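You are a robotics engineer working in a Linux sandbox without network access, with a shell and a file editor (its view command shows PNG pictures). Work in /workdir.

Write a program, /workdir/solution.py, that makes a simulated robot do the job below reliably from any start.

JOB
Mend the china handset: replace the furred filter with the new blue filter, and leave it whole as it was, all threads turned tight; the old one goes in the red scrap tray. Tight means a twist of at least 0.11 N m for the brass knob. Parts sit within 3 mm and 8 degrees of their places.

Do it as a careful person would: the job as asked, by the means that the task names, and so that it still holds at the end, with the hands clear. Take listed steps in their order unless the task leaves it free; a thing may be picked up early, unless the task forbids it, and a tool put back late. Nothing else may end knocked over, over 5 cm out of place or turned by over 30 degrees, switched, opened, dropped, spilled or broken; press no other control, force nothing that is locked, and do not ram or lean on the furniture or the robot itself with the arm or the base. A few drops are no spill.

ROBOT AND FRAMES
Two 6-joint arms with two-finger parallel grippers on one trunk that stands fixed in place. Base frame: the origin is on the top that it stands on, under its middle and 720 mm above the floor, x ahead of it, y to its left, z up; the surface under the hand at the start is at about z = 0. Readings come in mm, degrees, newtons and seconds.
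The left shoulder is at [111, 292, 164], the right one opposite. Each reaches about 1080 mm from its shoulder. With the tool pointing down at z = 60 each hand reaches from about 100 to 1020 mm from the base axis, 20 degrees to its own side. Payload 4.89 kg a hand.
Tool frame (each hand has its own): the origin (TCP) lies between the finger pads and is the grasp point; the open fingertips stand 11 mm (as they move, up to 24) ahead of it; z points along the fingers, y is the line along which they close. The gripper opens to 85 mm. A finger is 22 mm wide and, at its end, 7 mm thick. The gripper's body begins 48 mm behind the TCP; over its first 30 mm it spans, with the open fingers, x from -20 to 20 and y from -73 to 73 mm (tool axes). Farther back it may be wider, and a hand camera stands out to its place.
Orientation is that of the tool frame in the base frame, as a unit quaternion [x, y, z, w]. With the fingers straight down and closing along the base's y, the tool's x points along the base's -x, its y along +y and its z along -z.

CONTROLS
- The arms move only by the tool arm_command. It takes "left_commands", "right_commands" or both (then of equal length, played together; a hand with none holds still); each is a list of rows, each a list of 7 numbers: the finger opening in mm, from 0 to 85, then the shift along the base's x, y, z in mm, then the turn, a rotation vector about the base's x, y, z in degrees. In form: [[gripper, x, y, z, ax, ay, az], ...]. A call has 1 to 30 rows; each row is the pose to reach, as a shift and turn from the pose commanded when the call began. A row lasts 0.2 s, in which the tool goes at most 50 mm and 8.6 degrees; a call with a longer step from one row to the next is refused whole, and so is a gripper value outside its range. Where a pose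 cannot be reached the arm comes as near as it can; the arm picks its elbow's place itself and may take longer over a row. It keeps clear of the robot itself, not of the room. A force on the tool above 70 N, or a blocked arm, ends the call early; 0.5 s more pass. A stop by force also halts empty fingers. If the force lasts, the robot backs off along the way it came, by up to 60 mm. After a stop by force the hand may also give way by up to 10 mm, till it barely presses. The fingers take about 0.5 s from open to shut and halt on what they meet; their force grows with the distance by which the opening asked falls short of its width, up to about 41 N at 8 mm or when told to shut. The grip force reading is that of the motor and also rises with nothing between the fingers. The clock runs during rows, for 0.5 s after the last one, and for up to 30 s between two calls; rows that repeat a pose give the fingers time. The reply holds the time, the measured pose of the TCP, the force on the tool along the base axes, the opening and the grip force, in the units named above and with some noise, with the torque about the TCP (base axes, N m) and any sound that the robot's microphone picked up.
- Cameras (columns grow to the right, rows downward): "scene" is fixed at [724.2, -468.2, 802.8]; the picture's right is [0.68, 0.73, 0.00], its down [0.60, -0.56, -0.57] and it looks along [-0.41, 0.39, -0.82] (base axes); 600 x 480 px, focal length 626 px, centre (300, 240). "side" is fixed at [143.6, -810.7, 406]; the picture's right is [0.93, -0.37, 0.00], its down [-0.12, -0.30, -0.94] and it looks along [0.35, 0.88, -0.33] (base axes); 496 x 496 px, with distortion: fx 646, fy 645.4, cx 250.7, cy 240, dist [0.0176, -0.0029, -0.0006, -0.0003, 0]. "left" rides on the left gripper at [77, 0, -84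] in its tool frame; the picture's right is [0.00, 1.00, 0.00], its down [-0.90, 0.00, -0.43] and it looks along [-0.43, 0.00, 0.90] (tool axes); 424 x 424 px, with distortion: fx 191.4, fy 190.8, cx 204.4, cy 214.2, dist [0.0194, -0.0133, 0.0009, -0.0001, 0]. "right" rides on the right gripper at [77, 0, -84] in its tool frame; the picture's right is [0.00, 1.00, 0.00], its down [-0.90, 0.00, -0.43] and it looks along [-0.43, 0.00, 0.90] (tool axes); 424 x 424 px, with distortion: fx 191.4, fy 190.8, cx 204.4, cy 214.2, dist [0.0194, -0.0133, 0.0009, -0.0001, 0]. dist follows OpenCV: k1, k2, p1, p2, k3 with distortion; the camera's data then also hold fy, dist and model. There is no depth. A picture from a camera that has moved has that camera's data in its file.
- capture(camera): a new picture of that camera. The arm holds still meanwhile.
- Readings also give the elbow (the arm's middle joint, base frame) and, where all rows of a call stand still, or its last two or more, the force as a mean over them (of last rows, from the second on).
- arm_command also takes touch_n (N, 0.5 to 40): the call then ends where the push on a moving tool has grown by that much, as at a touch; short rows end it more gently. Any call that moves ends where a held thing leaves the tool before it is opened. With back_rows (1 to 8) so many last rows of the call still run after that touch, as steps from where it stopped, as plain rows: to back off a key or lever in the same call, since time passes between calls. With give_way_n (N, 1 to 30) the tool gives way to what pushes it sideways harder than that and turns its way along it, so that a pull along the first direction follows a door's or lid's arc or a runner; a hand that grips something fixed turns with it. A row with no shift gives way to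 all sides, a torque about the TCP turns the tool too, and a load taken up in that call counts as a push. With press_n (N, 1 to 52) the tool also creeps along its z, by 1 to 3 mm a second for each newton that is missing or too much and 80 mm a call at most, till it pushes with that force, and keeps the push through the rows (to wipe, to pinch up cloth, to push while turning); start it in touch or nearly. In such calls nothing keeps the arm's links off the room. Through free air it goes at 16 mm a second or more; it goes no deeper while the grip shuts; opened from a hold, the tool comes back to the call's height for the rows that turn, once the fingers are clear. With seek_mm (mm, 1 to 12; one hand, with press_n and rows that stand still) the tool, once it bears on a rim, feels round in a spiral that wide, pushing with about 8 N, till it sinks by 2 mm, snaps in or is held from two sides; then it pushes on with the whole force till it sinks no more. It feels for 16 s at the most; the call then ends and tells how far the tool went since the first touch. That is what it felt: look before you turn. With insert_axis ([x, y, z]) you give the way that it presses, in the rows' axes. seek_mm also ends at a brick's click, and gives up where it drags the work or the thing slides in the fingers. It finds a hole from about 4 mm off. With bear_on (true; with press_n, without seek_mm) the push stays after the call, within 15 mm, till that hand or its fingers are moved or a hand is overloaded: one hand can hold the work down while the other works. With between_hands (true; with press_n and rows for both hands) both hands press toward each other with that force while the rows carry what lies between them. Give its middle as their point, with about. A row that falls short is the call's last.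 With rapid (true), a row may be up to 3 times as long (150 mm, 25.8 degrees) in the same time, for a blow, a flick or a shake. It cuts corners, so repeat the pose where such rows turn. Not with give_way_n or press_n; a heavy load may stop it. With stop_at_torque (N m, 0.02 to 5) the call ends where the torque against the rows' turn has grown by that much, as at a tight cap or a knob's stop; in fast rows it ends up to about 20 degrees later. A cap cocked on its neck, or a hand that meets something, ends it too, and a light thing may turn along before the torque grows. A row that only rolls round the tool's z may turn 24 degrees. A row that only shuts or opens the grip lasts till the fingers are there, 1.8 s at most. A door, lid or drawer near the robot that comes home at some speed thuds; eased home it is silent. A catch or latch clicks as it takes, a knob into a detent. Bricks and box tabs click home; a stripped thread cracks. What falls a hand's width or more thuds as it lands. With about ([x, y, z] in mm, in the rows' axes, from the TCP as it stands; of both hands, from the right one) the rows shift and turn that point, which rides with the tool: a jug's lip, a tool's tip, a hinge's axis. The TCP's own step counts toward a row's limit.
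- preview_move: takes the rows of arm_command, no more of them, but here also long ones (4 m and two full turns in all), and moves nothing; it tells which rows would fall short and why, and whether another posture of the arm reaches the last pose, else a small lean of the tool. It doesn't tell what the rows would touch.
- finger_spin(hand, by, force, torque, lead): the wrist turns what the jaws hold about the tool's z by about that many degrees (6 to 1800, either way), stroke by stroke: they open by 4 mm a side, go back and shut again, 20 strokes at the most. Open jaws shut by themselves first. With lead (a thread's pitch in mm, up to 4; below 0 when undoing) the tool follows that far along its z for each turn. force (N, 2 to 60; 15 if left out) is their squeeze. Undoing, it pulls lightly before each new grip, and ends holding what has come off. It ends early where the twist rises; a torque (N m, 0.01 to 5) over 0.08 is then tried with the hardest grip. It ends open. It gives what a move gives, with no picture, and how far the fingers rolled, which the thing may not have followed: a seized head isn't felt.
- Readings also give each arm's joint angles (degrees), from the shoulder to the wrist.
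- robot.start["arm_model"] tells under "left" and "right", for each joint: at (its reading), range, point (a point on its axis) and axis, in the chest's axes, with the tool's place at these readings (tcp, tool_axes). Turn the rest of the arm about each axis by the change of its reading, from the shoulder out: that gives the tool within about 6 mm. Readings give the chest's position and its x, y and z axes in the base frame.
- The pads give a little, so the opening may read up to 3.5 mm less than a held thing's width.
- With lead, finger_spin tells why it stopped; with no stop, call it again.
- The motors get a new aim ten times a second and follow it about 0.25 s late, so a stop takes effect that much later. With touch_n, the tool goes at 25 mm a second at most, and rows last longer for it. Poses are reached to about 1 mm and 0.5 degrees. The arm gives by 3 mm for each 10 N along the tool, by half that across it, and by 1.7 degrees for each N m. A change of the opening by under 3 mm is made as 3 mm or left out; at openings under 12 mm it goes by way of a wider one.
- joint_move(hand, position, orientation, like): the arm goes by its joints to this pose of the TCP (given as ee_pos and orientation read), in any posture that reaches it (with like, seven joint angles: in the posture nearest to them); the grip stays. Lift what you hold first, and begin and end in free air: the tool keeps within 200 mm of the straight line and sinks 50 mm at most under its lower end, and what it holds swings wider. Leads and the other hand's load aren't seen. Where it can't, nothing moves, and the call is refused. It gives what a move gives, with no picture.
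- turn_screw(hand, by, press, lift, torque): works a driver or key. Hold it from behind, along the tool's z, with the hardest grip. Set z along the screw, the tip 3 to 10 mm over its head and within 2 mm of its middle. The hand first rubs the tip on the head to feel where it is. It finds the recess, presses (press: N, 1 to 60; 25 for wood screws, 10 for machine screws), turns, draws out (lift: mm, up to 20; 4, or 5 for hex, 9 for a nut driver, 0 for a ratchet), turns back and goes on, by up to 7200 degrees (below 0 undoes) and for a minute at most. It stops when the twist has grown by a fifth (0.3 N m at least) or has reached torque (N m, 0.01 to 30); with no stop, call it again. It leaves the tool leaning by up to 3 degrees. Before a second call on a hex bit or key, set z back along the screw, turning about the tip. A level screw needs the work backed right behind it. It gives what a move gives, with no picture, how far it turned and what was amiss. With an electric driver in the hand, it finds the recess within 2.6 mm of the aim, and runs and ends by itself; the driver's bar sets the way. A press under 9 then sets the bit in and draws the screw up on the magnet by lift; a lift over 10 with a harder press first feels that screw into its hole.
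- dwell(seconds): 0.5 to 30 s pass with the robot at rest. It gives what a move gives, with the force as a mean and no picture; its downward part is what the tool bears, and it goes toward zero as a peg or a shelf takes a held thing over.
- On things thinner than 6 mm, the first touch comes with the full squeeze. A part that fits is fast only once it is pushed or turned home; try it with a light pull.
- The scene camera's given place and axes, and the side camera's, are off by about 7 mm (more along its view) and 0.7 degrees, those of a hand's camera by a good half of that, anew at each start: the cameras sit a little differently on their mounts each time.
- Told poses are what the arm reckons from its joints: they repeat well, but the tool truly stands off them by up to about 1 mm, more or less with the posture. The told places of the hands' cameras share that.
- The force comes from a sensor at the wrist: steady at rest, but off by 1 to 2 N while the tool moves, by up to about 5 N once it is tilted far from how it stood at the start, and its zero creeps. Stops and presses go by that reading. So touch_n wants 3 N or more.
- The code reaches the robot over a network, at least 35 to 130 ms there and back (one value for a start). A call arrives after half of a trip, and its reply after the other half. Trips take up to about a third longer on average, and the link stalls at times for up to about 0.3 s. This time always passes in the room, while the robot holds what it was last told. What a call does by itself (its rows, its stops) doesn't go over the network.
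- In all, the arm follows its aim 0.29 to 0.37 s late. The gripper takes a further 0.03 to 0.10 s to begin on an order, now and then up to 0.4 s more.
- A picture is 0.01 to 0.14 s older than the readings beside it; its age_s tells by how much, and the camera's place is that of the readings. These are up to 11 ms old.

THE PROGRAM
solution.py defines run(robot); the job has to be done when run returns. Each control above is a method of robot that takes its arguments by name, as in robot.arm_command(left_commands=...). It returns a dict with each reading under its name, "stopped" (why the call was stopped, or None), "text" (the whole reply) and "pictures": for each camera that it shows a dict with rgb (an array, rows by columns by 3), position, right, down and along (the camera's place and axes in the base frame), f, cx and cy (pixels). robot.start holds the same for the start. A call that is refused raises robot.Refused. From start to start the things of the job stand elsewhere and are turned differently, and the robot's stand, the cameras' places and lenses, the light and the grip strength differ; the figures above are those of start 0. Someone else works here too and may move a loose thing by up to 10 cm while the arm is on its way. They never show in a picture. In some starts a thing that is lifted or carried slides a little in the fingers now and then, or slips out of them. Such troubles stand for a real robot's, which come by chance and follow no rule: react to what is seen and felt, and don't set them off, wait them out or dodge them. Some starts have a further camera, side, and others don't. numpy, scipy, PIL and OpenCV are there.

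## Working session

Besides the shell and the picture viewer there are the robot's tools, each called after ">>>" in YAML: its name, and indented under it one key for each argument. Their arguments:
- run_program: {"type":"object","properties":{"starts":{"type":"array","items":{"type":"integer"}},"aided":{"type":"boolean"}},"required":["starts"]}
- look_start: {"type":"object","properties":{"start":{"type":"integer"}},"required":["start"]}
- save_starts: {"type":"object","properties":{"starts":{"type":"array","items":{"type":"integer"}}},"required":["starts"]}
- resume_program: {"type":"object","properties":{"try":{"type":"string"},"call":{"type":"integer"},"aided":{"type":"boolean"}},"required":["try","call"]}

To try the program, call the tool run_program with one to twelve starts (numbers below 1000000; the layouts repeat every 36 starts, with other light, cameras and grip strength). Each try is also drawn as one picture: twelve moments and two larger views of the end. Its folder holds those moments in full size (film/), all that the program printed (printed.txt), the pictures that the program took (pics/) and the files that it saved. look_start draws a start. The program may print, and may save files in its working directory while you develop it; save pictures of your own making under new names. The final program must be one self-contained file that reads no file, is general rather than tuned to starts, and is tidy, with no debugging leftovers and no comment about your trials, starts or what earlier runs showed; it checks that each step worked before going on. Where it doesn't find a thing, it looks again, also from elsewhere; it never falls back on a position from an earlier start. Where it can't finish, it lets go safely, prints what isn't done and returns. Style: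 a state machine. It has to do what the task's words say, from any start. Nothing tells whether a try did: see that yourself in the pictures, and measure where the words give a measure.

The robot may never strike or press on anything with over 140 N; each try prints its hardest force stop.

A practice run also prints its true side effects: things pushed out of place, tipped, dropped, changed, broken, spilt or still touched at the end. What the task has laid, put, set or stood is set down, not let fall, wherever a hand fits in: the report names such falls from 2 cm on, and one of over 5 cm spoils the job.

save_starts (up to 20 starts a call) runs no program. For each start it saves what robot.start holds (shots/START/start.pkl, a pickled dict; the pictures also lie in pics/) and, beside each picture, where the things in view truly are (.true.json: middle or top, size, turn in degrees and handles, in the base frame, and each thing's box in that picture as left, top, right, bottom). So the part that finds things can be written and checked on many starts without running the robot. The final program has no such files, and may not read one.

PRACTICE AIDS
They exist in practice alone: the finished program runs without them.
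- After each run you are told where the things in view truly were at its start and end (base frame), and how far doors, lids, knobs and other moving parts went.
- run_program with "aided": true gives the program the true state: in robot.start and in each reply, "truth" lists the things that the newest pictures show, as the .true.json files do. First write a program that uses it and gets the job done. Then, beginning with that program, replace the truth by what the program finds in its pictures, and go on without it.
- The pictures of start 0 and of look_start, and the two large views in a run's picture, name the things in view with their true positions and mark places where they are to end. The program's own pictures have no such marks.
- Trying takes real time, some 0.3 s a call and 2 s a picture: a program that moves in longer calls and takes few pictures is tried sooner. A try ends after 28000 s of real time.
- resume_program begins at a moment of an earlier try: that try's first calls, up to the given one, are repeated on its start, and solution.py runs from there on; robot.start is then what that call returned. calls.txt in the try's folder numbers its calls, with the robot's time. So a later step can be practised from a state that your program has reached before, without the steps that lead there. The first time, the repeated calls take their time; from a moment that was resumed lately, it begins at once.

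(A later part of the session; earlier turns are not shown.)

>>> run_program:
  starts: [335,336,337,338,339,340,341,342,343,344,345,346]

```text
start 335: the program ran to its end; ended at 752 s after 268 calls; force stops 0; side effects: none; picture: runs/024_start335/film.png
truly, at the start (base frame, mm): china handset body middle [248.0, -80.0, 33.0], turned -90.0 degrees; blue filter middle [287.0, 211.0, 9.0], turned 28.0 degrees; spray rose middle [248.0, -8.0, 42.0], turned -90.0 degrees; brass knob middle [248.0, -8.0, 64.0], turned -90.0 degrees; scrap top [305.0, -351.0, 4.0], turned -76.0 degrees; cleaning sponge middle [600.0, 80.0, 277.0]; tile sponge middle [600.0, -40.0, 277.0]; bathroom cleaner spray middle [611.0, 200.0, 374.0], turned -180.0 degrees; glass cleaner spray middle [611.0, 330.0, 374.0], turned -180.0 degrees; handset leaflet middle [531.0, -398.0, 133.0], turned -81.0 degrees
truly, at the end (base frame, mm): china handset body middle [246.0, -79.0, 33.0], turned -90.0 degrees; spray rose middle [247.0, -7.0, 42.0], turned -91.0 degrees; brass knob middle [246.0, -8.0, 64.0], turned -99.0 degrees; furred filter middle [317.0, -347.0, 9.0], turned -74.0 degrees; scrap top [305.0, -351.0, 4.0], turned -76.0 degrees; glass cleaner spray middle [611.0, 330.0, 374.0], turned -180.0 degrees; handset leaflet middle [531.0, -398.0, 133.0], turned -81.0 degrees; red scrap tray middle [305.0, -351.0, 8.0], turned -76.0 degrees; bathroom cleaner spray middle [611.0, 200.0, 374.0], turned -180.0 degrees; white spares tray middle [300.0, 258.0, 8.0], turned -80.0 degrees; tile sponge middle [600.0, -40.0, 277.0]; cleaning sponge middle [600.0, 80.0, 277.0]
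The handset is mended, and the furred filter lies in the scrap tray.

start 336: the program ran to its end; ended at 736 s after 239 calls; force stops 0; side effects: none; picture: runs/024_start336/film.png
truly, at the start (base frame, mm): china handset body middle [298.0, -30.0, 33.0], turned -90.0 degrees; blue filter middle [285.0, 256.0, 9.0], turned 119.0 degrees; spray rose middle [298.0, 42.0, 42.0], turned -90.0 degrees; brass knob middle [298.0, 42.0, 64.0], turned -90.0 degrees; scrap top [357.0, -304.0, 4.0], turned -79.0 degrees; bathroom cleaner spray middle [661.0, 250.0, 374.0], turned -180.0 degrees; cleaning sponge middle [650.0, 130.0, 277.0]; glass cleaner spray middle [661.0, 380.0, 374.0], turned -180.0 degrees; tile sponge middle [650.0, 10.0, 277.0]; handset leaflet middle [576.0, -357.0, 133.0], turned -91.0 degrees; red scrap tray middle [357.0, -304.0, 8.0], turned -79.0 degrees; white spares tray middle [313.0, 272.0, 8.0], turned -72.0 degrees
truly, at the end (base frame, mm): china handset body middle [298.0, -30.0, 33.0], turned -90.0 degrees; blue filter middle [298.0, 42.0, 31.0], turned 112.0 degrees; spray rose middle [298.0, 42.0, 42.0], turned -90.0 degrees; brass knob middle [299.0, 42.0, 64.0], turned -107.0 degrees; furred filter middle [358.0, -304.0, 9.0], turned -90.0 degrees; scrap top [357.0, -304.0, 4.0], turned -79.0 degrees; red scrap tray middle [357.0, -304.0, 8.0], turned -79.0 degrees; handset leaflet middle [576.0, -357.0, 133.0], turned -91.0 degrees; white spares tray middle [313.0, 272.0, 8.0], turned -72.0 degrees; bathroom cleaner spray middle [661.0, 250.0, 374.0], turned -180.0 degrees; cleaning sponge middle [650.0, 130.0, 277.0]
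The handset is mended, and the furred filter lies in the scrap tray.

start 337: the program ran to its end; ended at 751 s after 252 calls; force stops 0; side effects: none; picture: runs/024_start337/film.png
truly, at the start (base frame, mm): china handset body middle [198.0, -130.0, 33.0], turned -90.0 degrees; blue filter middle [145.0, 162.0, 5.0], turned -125.0 degrees; spray rose middle [198.0, -58.0, 42.0], turned -90.0 degrees; brass knob middle [198.0, -58.0, 64.0], turned -90.0 degrees; scrap top [200.0, -366.0, 4.0], turned -95.0 degrees; tile sponge middle [550.0, -90.0, 277.0]; cleaning sponge middle [550.0, 30.0, 277.0]; bathroom cleaner spray middle [561.0, 150.0, 374.0], turned -180.0 degrees; handset leaflet middle [493.0, -385.0, 133.0], turned -83.0 degrees; glass cleaner spray middle [561.0, 280.0, 374.0], turned -180.0 degrees; white spares tray middle [254.0, 153.0, 8.0], turned -83.0 degrees; red scrap tray middle [200.0, -366.0, 8.0], turned -95.0 degrees
truly, at the end (base frame, mm): china handset body middle [198.0, -130.0, 33.0], turned -90.0 degrees; blue filter middle [199.0, -59.0, 31.0], turned -126.0 degrees; spray rose middle [199.0, -59.0, 42.0], turned -91.0 degrees; brass knob middle [199.0, -58.0, 64.0], turned -108.0 degrees; furred filter middle [217.0, -357.0, 9.0], turned -69.0 degrees; scrap top [200.0, -366.0, 4.0], turned -95.0 degrees; glass cleaner spray middle [561.0, 280.0, 374.0], turned -180.0 degrees; handset leaflet middle [493.0, -385.0, 133.0], turned -83.0 degrees; glass cleaner trigger middle [593.0, 280.0, 437.0], turned to -0.0 degrees (shut 0.0, open 22.0); guest towel middle [531.0, 683.0, 341.0], its own corners [[543.0, 546.0, 218.0], [556.0, 817.0, 226.0], [522.0, 815.0, 224.0], [514.0, 550.0, 228.0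]], 12% lying open; tile sponge middle [550.0, -90.0, 277.0]; red scrap tray middle [200.0, -366.0, 8.0], turned -95.0 degrees; bathroom cleaner spray middle [561.0, 150.0, 374.0], turned -180.0 degrees; bathroom cleaner trigger middle [593.0, 150.0, 437.0], turned to -0.0 degrees (shut 0.0, open 22.0); white spares tray middle [254.0, 153.0, 8.0], turned -83.0 degrees; cleaning sponge middle [550.0, 30.0, 277.0]
truly, parts that move: glass cleaner trigger turns from 0 (shut) to 22 (open) degrees: -0 at the start, -0 to -0 on the way, -0 at the end; bathroom cleaner trigger turns from 0 (shut) to 22 (open) degrees: -0 at the start, -0 to -0 on the way, -0 at the end
The handset is mended, and the furred filter lies in the scrap tray.

start 338: the program ran to its end; ended at 762 s after 267 calls; force stops 0; side effects: none; picture: runs/024_start338/film.png
truly, at the start (base frame, mm): china handset body middle [298.0, -30.0, 33.0], turned -90.0 degrees; blue filter middle [290.0, 256.0, 9.0], turned 157.0 degrees; spray rose middle [298.0, 42.0, 42.0], turned -90.0 degrees; brass knob middle [298.0, 42.0, 64.0], turned -90.0 degrees; scrap top [334.0, -339.0, 4.0], turned -124.0 degrees; cleaning sponge middle [650.0, 130.0, 277.0]; bathroom cleaner spray middle [661.0, 250.0, 374.0], turned -180.0 degrees; tile sponge middle [650.0, 10.0, 277.0]; handset leaflet middle [580.0, -334.0, 133.0], turned -96.0 degrees; glass cleaner spray middle [661.0, 380.0, 374.0], turned -180.0 degrees; white spares tray middle [321.0, 212.0, 8.0], turned -91.0 degrees; red scrap tray middle [334.0, -339.0, 8.0], turned -124.0 degrees
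truly, at the end (base frame, mm): china handset body middle [298.0, -30.0, 33.0], turned -90.0 degrees; blue filter middle [299.0, 42.0, 31.0], turned -155.0 degrees; spray rose middle [299.0, 42.0, 42.0], turned -90.0 degrees; brass knob middle [298.0, 42.0, 64.0], turned -108.0 degrees; furred filter middle [334.0, -339.0, 9.0], turned -90.0 degrees; scrap top [334.0, -339.0, 4.0], turned -124.0 degrees; red scrap tray middle [334.0, -339.0, 8.0], turned -124.0 degrees; handset leaflet middle [580.0, -334.0, 133.0], turned -96.0 degrees; bathroom cleaner spray middle [661.0, 250.0, 374.0], turned -180.0 degrees; white spares tray middle [321.0, 212.0, 8.0], turned -91.0 degrees; cleaning sponge middle [650.0, 130.0, 277.0]
The handset is mended, and the furred filter lies in the scrap tray.

start 339: the program ran to its end; ended at 711 s after 239 calls; force stops 0; side effects: none; picture: runs/024_start339/film.png
truly, at the start (base frame, mm): china handset body middle [298.0, -30.0, 33.0], turned -90.0 degrees; blue filter middle [338.0, 228.0, 9.0], turned 28.0 degrees; spray rose middle [298.0, 42.0, 42.0], turned -90.0 degrees; brass knob middle [298.0, 42.0, 64.0], turned -90.0 degrees; scrap top [355.0, -356.0, 4.0], turned -97.0 degrees; cleaning sponge middle [650.0, 130.0, 277.0]; bathroom cleaner spray middle [661.0, 250.0, 374.0], turned -180.0 degrees; tile sponge middle [650.0, 10.0, 277.0]; glass cleaner spray middle [661.0, 380.0, 374.0], turned -180.0 degrees; handset leaflet middle [595.0, -320.0, 133.0], turned -95.0 degrees; red scrap tray middle [355.0, -356.0, 8.0], turned -97.0 degrees; white spares tray middle [341.0, 237.0, 8.0], turned -106.0 degrees
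truly, at the end (base frame, mm): china handset body middle [299.0, -29.0, 33.0], turned -90.0 degrees; blue filter middle [299.0, 42.0, 31.0], turned 28.0 degrees; spray rose middle [298.0, 43.0, 42.0], turned -90.0 degrees; brass knob middle [298.0, 43.0, 64.0], turned -105.0 degrees; furred filter middle [356.0, -356.0, 9.0], turned -89.0 degrees; scrap top [355.0, -356.0, 4.0], turned -97.0 degrees; red scrap tray middle [355.0, -356.0, 8.0], turned -97.0 degrees; glass cleaner spray middle [661.0, 380.0, 374.0], turned -180.0 degrees; handset leaflet middle [595.0, -320.0, 133.0], turned -95.0 degrees; white spares tray middle [341.0, 237.0, 8.0], turned -106.0 degrees; bathroom cleaner spray middle [661.0, 250.0, 374.0], turned -180.0 degrees; cleaning sponge middle [650.0, 130.0, 277.0]
The handset is mended, and the furred filter lies in the scrap tray.

start 340: the program ran to its end; ended at 729 s after 258 calls; force stops 0; side effects: none; picture: runs/024_start340/film.png
truly, at the start (base frame, mm): china handset body middle [198.0, -130.0, 33.0], turned -90.0 degrees; blue filter middle [201.0, 188.0, 9.0], turned -140.0 degrees; spray rose middle [198.0, -58.0, 42.0], turned -90.0 degrees; brass knob middle [198.0, -58.0, 64.0], turned -90.0 degrees; scrap top [239.0, -424.0, 4.0], turned -121.0 degrees; cleaning sponge middle [550.0, 30.0, 277.0]; tile sponge middle [550.0, -90.0, 277.0]; bathroom cleaner spray middle [561.0, 150.0, 374.0], turned -180.0 degrees; glass cleaner spray middle [561.0, 280.0, 374.0], turned -180.0 degrees; glass cleaner trigger middle [593.0, 280.0, 437.0], turned to -0.0 degrees (shut 0.0, open 22.0); handset leaflet middle [495.0, -423.0, 133.0], turned -89.0 degrees; red scrap tray middle [239.0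, -424.0, 8.0], turned -121.0 degrees
truly, at the end (base frame, mm): china handset body middle [197.0, -128.0, 33.0], turned -91.0 degrees; blue filter middle [198.0, -56.0, 31.0], turned -111.0 degrees; spray rose middle [198.0, -56.0, 42.0], turned -92.0 degrees; brass knob middle [198.0, -57.0, 64.0], turned -114.0 degrees; furred filter middle [259.0, -424.0, 9.0], turned -91.0 degrees; scrap top [239.0, -424.0, 4.0], turned -121.0 degrees; glass cleaner spray middle [561.0, 280.0, 374.0], turned -180.0 degrees; handset leaflet middle [495.0, -423.0, 133.0], turned -89.0 degrees; glass cleaner trigger middle [593.0, 280.0, 437.0], turned to -0.0 degrees (shut 0.0, open 22.0); guest towel middle [531.0, 683.0, 341.0], its own corners [[543.0, 546.0, 218.0], [556.0, 817.0, 226.0], [522.0, 815.0, 224.0], [514.0, 550.0, 228.0]], 12% lying open; red scrap tray middle [239.0, -424.0, 8.0], turned -121.0 degrees; tile sponge middle [550.0, -90.0, 277.0]; bathroom cleaner spray middle [561.0, 150.0, 374.0], turned -180.0 degrees; white spares tray middle [237.0, 166.0, 8.0], turned -56.0 degrees; cleaning sponge middle [550.0, 30.0, 277.0]
truly, parts that move: glass cleaner trigger turns from 0 (shut) to 22 (open) degrees: -0 at the start, -0 to -0 on the way, -0 at the end
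The handset is mended, and the furred filter lies in the scrap tray.

start 341: the program ran to its end; ended at 727 s after 240 calls; force stops 0; side effects: none; picture: runs/024_start341/film.png
truly, at the start (base frame, mm): china handset body middle [248.0, -80.0, 33.0], turned -90.0 degrees; blue filter middle [243.0, 188.0, 9.0], turned -53.0 degrees; spray rose middle [248.0, -8.0, 42.0], turned -90.0 degrees; brass knob middle [248.0, -8.0, 64.0], turned -90.0 degrees; scrap top [274.0, -370.0, 4.0], turned -64.0 degrees; tile sponge middle [600.0, -40.0, 277.0]; cleaning sponge middle [600.0, 80.0, 277.0]; bathroom cleaner spray middle [611.0, 200.0, 374.0], turned -180.0 degrees; handset leaflet middle [526.0, -381.0, 133.0], turned -82.0 degrees; red scrap tray middle [274.0, -370.0, 8.0], turned -64.0 degrees
truly, at the end (base frame, mm): china handset body middle [249.0, -79.0, 33.0], turned -89.0 degrees; spray rose middle [248.0, -8.0, 42.0], turned -90.0 degrees; brass knob middle [247.0, -8.0, 64.0], turned -109.0 degrees; furred filter middle [293.0, -365.0, 9.0], turned -67.0 degrees; scrap top [274.0, -370.0, 4.0], turned -64.0 degrees; handset leaflet middle [526.0, -381.0, 133.0], turned -82.0 degrees; red scrap tray middle [274.0, -370.0, 8.0], turned -64.0 degrees; white spares tray middle [282.0, 202.0, 8.0], turned -113.0 degrees; tile sponge middle [600.0, -40.0, 277.0]; cleaning sponge middle [600.0, 80.0, 277.0]
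The handset is mended, and the furred filter lies in the scrap tray.

start 342: the program ran to its end; ended at 758 s after 241 calls; force stops 0; side effects: none; picture: runs/024_start342/film.png
truly, at the start (base frame, mm): china handset body middle [298.0, -30.0, 33.0], turned -90.0 degrees; blue filter middle [340.0, 265.0, 9.0], turned -50.0 degrees; spray rose middle [298.0, 42.0, 42.0], turned -90.0 degrees; brass knob middle [298.0, 42.0, 64.0], turned -90.0 degrees; scrap top [305.0, -344.0, 4.0], turned -122.0 degrees; cleaning sponge middle [650.0, 130.0, 277.0]; tile sponge middle [650.0, 10.0, 277.0]; bathroom cleaner spray middle [661.0, 250.0, 374.0], turned -180.0 degrees; bathroom cleaner trigger middle [693.0, 250.0, 437.0], turned to -0.0 degrees (shut 0.0, open 22.0); handset leaflet middle [587.0, -280.0, 133.0], turned -98.0 degrees; glass cleaner spray middle [661.0, 380.0, 374.0], turned -180.0 degrees; white spares tray middle [348.0, 284.0, 8.0], turned -94.0 degrees
truly, at the end (base frame, mm): china handset body middle [298.0, -31.0, 33.0], turned -90.0 degrees; blue filter middle [299.0, 42.0, 31.0], turned -51.0 degrees; spray rose middle [298.0, 41.0, 42.0], turned -92.0 degrees; brass knob middle [298.0, 41.0, 64.0], turned -105.0 degrees; furred filter middle [315.0, -340.0, 9.0], turned -72.0 degrees; scrap top [305.0, -344.0, 4.0], turned -122.0 degrees; red scrap tray middle [305.0, -344.0, 8.0], turned -122.0 degrees; glass cleaner spray middle [661.0, 380.0, 374.0], turned -180.0 degrees; white spares tray middle [348.0, 284.0, 8.0], turned -94.0 degrees; handset leaflet middle [587.0, -280.0, 133.0], turned -98.0 degrees; bathroom cleaner spray middle [661.0, 250.0, 374.0], turned -180.0 degrees; bathroom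 cleaner trigger middle [693.0, 250.0, 437.0], turned to -0.0 degrees (shut 0.0, open 22.0); cleaning sponge middle [650.0, 130.0, 277.0]
truly, parts that move: bathroom cleaner trigger turns from 0 (shut) to 22 (open) degrees: -0 at the start, -0 to -0 on the way, -0 at the end
The handset is mended, and the furred filter lies in the scrap tray.

start 343: the program ran to its end; ended at 756 s after 248 calls; force stops 0; side effects: none; picture: runs/024_start343/film.png
truly, at the start (base frame, mm): china handset body middle [248.0, -80.0, 33.0], turned -90.0 degrees; blue filter middle [189.0, 159.0, 5.0], turned 174.0 degrees; spray rose middle [248.0, -8.0, 42.0], turned -90.0 degrees; brass knob middle [248.0, -8.0, 64.0], turned -90.0 degrees; scrap top [281.0, -319.0, 4.0], turned -90.0 degrees; cleaning sponge middle [600.0, 80.0, 277.0]; bathroom cleaner spray middle [611.0, 200.0, 374.0], turned -180.0 degrees; tile sponge middle [600.0, -40.0, 277.0]; bathroom cleaner trigger middle [643.0, 200.0, 437.0], turned to -0.0 degrees (shut 0.0, open 22.0); glass cleaner spray middle [611.0, 330.0, 374.0], turned -180.0 degrees; handset leaflet middle [526.0, -383.0, 133.0], turned -93.0 degrees; glass cleaner trigger middle [643.0, 330.0, 437.0], turned to -0.0 degrees (shut 0.0, open 22.0); white spares tray middle [307.0, 229.0, 8.0], turned -108.0 degrees
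truly, at the end (base frame, mm): china handset body middle [248.0, -79.0, 33.0], turned -90.0 degrees; spray rose middle [248.0, -8.0, 42.0], turned -91.0 degrees; brass knob middle [248.0, -8.0, 64.0], turned -98.0 degrees; furred filter middle [300.0, -309.0, 9.0], turned -65.0 degrees; scrap top [281.0, -319.0, 4.0], turned -90.0 degrees; glass cleaner spray middle [611.0, 330.0, 374.0], turned -180.0 degrees; handset leaflet middle [526.0, -383.0, 133.0], turned -93.0 degrees; red scrap tray middle [281.0, -319.0, 8.0], turned -90.0 degrees; glass cleaner trigger middle [643.0, 330.0, 437.0], turned to -0.0 degrees (shut 0.0, open 22.0); bathroom cleaner spray middle [611.0, 200.0, 374.0], turned -180.0 degrees; white spares tray middle [307.0, 229.0, 8.0], turned -108.0 degrees; bathroom cleaner trigger middle [643.0, 200.0, 437.0], turned to -0.0 degrees (shut 0.0, open 22.0); guest towel middle [581.0, 733.0, 341.0], its own corners [[593.0, 596.0, 218.0], [606.0, 867.0, 226.0], [572.0, 865.0, 224.0], [564.0, 600.0, 228.0]], 12% lying open; tile sponge middle [600.0, -40.0, 277.0]; cleaning sponge middle [600.0, 80.0, 277.0]
truly, parts that move: bathroom cleaner trigger turns from 0 (shut) to 22 (open) degrees: -0 at the start, -0 to -0 on the way, -0 at the end; glass cleaner trigger turns from 0 (shut) to 22 (open) degrees: -0 at the start, -0 to -0 on the way, -0 at the end
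The handset is mended, and the furred filter lies in the scrap tray.

start 344: the program ran to its end; ended at 779 s after 270 calls; force stops 0; side effects: none; picture: runs/024_start344/film.png
truly, at the start (base frame, mm): china handset body middle [248.0, -80.0, 33.0], turned -90.0 degrees; blue filter middle [198.0, 237.0, 5.0], turned 119.0 degrees; spray rose middle [248.0, -8.0, 42.0], turned -90.0 degrees; brass knob middle [248.0, -8.0, 64.0], turned -90.0 degrees; scrap top [248.0, -398.0, 4.0], turned -79.0 degrees; cleaning sponge middle [600.0, 80.0, 277.0]; tile sponge middle [600.0, -40.0, 277.0]; bathroom cleaner spray middle [611.0, 200.0, 374.0], turned -180.0 degrees; glass cleaner spray middle [611.0, 330.0, 374.0], turned -180.0 degrees; handset leaflet middle [519.0, -382.0, 133.0], turned -99.0 degrees; white spares tray middle [307.0, 215.0, 8.0], turned -97.0 degrees; red scrap tray middle [248.0, -398.0, 8.0], turned -79.0 degrees
truly, at the end (base frame, mm): china handset body middle [251.0, -79.0, 33.0], turned -89.0 degrees; blue filter middle [250.0, -7.0, 31.0], turned 119.0 degrees; spray rose middle [250.0, -7.0, 42.0], turned -88.0 degrees; brass knob middle [250.0, -7.0, 64.0], turned -94.0 degrees; furred filter middle [268.0, -396.0, 9.0], turned -83.0 degrees; scrap top [248.0, -398.0, 4.0], turned -79.0 degrees; glass cleaner spray middle [611.0, 330.0, 374.0], turned -180.0 degrees; handset leaflet middle [519.0, -382.0, 133.0], turned -99.0 degrees; red scrap tray middle [248.0, -398.0, 8.0], turned -79.0 degrees; bathroom cleaner spray middle [611.0, 200.0, 374.0], turned -180.0 degrees; white spares tray middle [307.0, 215.0, 8.0], turned -97.0 degrees; tile sponge middle [600.0, -40.0, 277.0]; cleaning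 sponge middle [600.0, 80.0, 277.0]
The handset is mended, and the furred filter lies in the scrap tray.

start 345: the program ran to its end; ended at 731 s after 242 calls; force stops 0; side effects: none; picture: runs/024_start345/film.png
truly, at the start (base frame, mm): china handset body middle [198.0, -130.0, 33.0], turned -90.0 degrees; blue filter middle [206.0, 154.0, 9.0], turned -166.0 degrees; spray rose middle [198.0, -58.0, 42.0], turned -90.0 degrees; brass knob middle [198.0, -58.0, 64.0], turned -90.0 degrees; scrap top [235.0, -409.0, 4.0], turned -113.0 degrees; tile sponge middle [550.0, -90.0, 277.0]; cleaning sponge middle [550.0, 30.0, 277.0]; bathroom cleaner spray middle [561.0, 150.0, 374.0], turned -180.0 degrees; handset leaflet middle [490.0, -392.0, 133.0], turned -83.0 degrees; glass cleaner spray middle [561.0, 280.0, 374.0], turned -180.0 degrees; red scrap tray middle [235.0, -409.0, 8.0], turned -113.0 degrees
truly, at the end (base frame, mm): china handset body middle [198.0, -129.0, 33.0], turned -89.0 degrees; spray rose middle [197.0, -57.0, 42.0], turned -90.0 degrees; brass knob middle [197.0, -57.0, 64.0], turned -102.0 degrees; furred filter middle [255.0, -408.0, 9.0], turned -86.0 degrees; scrap top [235.0, -409.0, 4.0], turned -113.0 degrees; handset leaflet middle [490.0, -392.0, 133.0], turned -83.0 degrees; red scrap tray middle [235.0, -409.0, 8.0], turned -113.0 degrees; tile sponge middle [550.0, -90.0, 277.0]; cleaning sponge middle [550.0, 30.0, 277.0]
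The handset is mended, and the furred filter lies in the scrap tray.

start 346: the program ran to its end; ended at 769 s after 248 calls; force stops 0; side effects: none; picture: runs/024_start346/film.png
truly, at the start (base frame, mm): china handset body middle [298.0, -30.0, 33.0], turned -90.0 degrees; blue filter middle [251.0, 282.0, 5.0], turned 144.0 degrees; spray rose middle [298.0, 42.0, 42.0], turned -90.0 degrees; brass knob middle [298.0, 42.0, 64.0], turned -90.0 degrees; scrap top [287.0, -277.0, 4.0], turned -110.0 degrees; bathroom cleaner spray middle [661.0, 250.0, 374.0], turned -180.0 degrees; cleaning sponge middle [650.0, 130.0, 277.0]; glass cleaner spray middle [661.0, 380.0, 374.0], turned -180.0 degrees; tile sponge middle [650.0, 10.0, 277.0]; handset leaflet middle [579.0, -325.0, 133.0], turned -100.0 degrees; white spares tray middle [357.0, 206.0, 8.0], turned -84.0 degrees
truly, at the end (base frame, mm): china handset body middle [298.0, -29.0, 33.0], turned -89.0 degrees; blue filter middle [298.0, 43.0, 31.0], turned 145.0 degrees; spray rose middle [298.0, 43.0, 42.0], turned -87.0 degrees; brass knob middle [297.0, 43.0, 64.0], turned -43.0 degrees; furred filter middle [287.0, -277.0, 9.0], turned -89.0 degrees; scrap top [287.0, -277.0, 4.0], turned -110.0 degrees; red scrap tray middle [287.0, -277.0, 8.0], turned -110.0 degrees; glass cleaner spray middle [661.0, 380.0, 374.0], turned -180.0 degrees; handset leaflet middle [579.0, -325.0, 133.0], turned -100.0 degrees; bathroom cleaner spray middle [661.0, 250.0, 374.0], turned -180.0 degrees; white spares tray middle [357.0, 206.0, 8.0], turned -84.0 degrees; cleaning sponge middle [650.0, 130.0, 277.0]
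The handset is mended, and the furred filter lies in the scrap tray.
```

```bash
cd /workdir; python3 dev/inner.py $(ls runs | grep ^024_); for r in runs/024_*; do echo "$r: $(cat $r/printed.txt | tr '\n' '|' | cut -c1-150)"; done; tail -25 runs/024_start346/calls.txt | cut -c1-220
```

```text
335 blue off 0.5 tilt 2.0; green off 0.6 tilt 1.1; black off 0.5 tilt 0.4; brass off 0.6 tilt 0.0
336 blue off 0.6 tilt 1.2; green off 1.2 tilt 1.5; black off 0.6 tilt 0.6; brass off 0.4 tilt 0.0
337 blue off 1.0 tilt 0.9; green off 0.9 tilt 2.0; black off 0.9 tilt 0.1; brass off 0.6 tilt 0.0
338 blue off 1.2 tilt 0.7; green off 1.1 tilt 1.7; black off 0.8 tilt 0.6; brass off 0.4 tilt 0.0
339 blue off 0.8 tilt 1.4; green off 0.8 tilt 0.7; black off 0.3 tilt 0.6; brass off 0.7 tilt 0.0
340 blue off 1.0 tilt 2.1; green off 0.9 tilt 1.5; black off 0.8 tilt 0.2; brass off 0.4 tilt 0.0
341 blue off 0.9 tilt 1.1; green off 0.8 tilt 0.8; black off 0.6 tilt 0.5; brass off 0.6 tilt 0.0
342 blue off 1.3 tilt 1.5; green off 1.1 tilt 1.9; black off 1.1 tilt 0.6; brass off 0.6 tilt 0.0
343 blue off 0.3 tilt 0.6; green off 0.5 tilt 1.1; black off 0.6 tilt 0.3; brass off 0.6 tilt 0.0
344 blue off 1.9 tilt 0.3; green off 1.4 tilt 1.8; black off 2.0 tilt 0.4; brass off 0.4 tilt 0.0
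345 blue off 0.5 tilt 0.7; green off 0.8 tilt 1.6; black off 0.7 tilt 0.2; brass off 0.0 tilt 0.0
346 blue off 0.4 tilt 1.6; green off 0.4 tilt 1.7; black off 0.4 tilt 0.2; brass off 0.4 tilt 0.0
runs/024_start335: The handset is mended, and the furred filter lies in the scrap tray.|
runs/024_start336: The handset is mended, and the furred filter lies in the scrap tray.|
runs/024_start337: The handset is mended, and the furred filter lies in the scrap tray.|
runs/024_start338: The handset is mended, and the furred filter lies in the scrap tray.|
runs/024_start339: The handset is mended, and the furred filter lies in the scrap tray.|
runs/024_start340: The handset is mended, and the furred filter lies in the scrap tray.|
runs/024_start341: The handset is mended, and the furred filter lies in the scrap tray.|
runs/024_start342: The handset is mended, and the furred filter lies in the scrap tray.|
runs/024_start343: The handset is mended, and the furred filter lies in the scrap tray.|
runs/024_start344: The handset is mended, and the furred filter lies in the scrap tray.|
runs/024_start345: The handset is mended, and the furred filter lies in the scrap tray.|
runs/024_start346: The handset is mended, and the furred filter lies in the scrap tray.|
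224 658.6 s finger_spin
225 659.7 s arm_command
226 711.4 s finger_spin
227 712.6 s arm_command
228 735.9 s finger_spin
229 740.0 s arm_command
230 741.6 s arm_command
231 743.2 s arm_command
232 744.8 s arm_command
233 746.6 s arm_command
234 747.8 s arm_command
235 749.4 s arm_command
236 750.7 s arm_command
237 751.9 s arm_command
238 755.5 s arm_command
239 757.1 s arm_command
240 757.1 s capture
241 759.2 s arm_command
242 759.3 s capture
243 762.6 s arm_command
244 764.8 s arm_command
245 764.8 s capture
246 766.6 s arm_command
247 766.7 s capture
248 768.5 s arm_command
```

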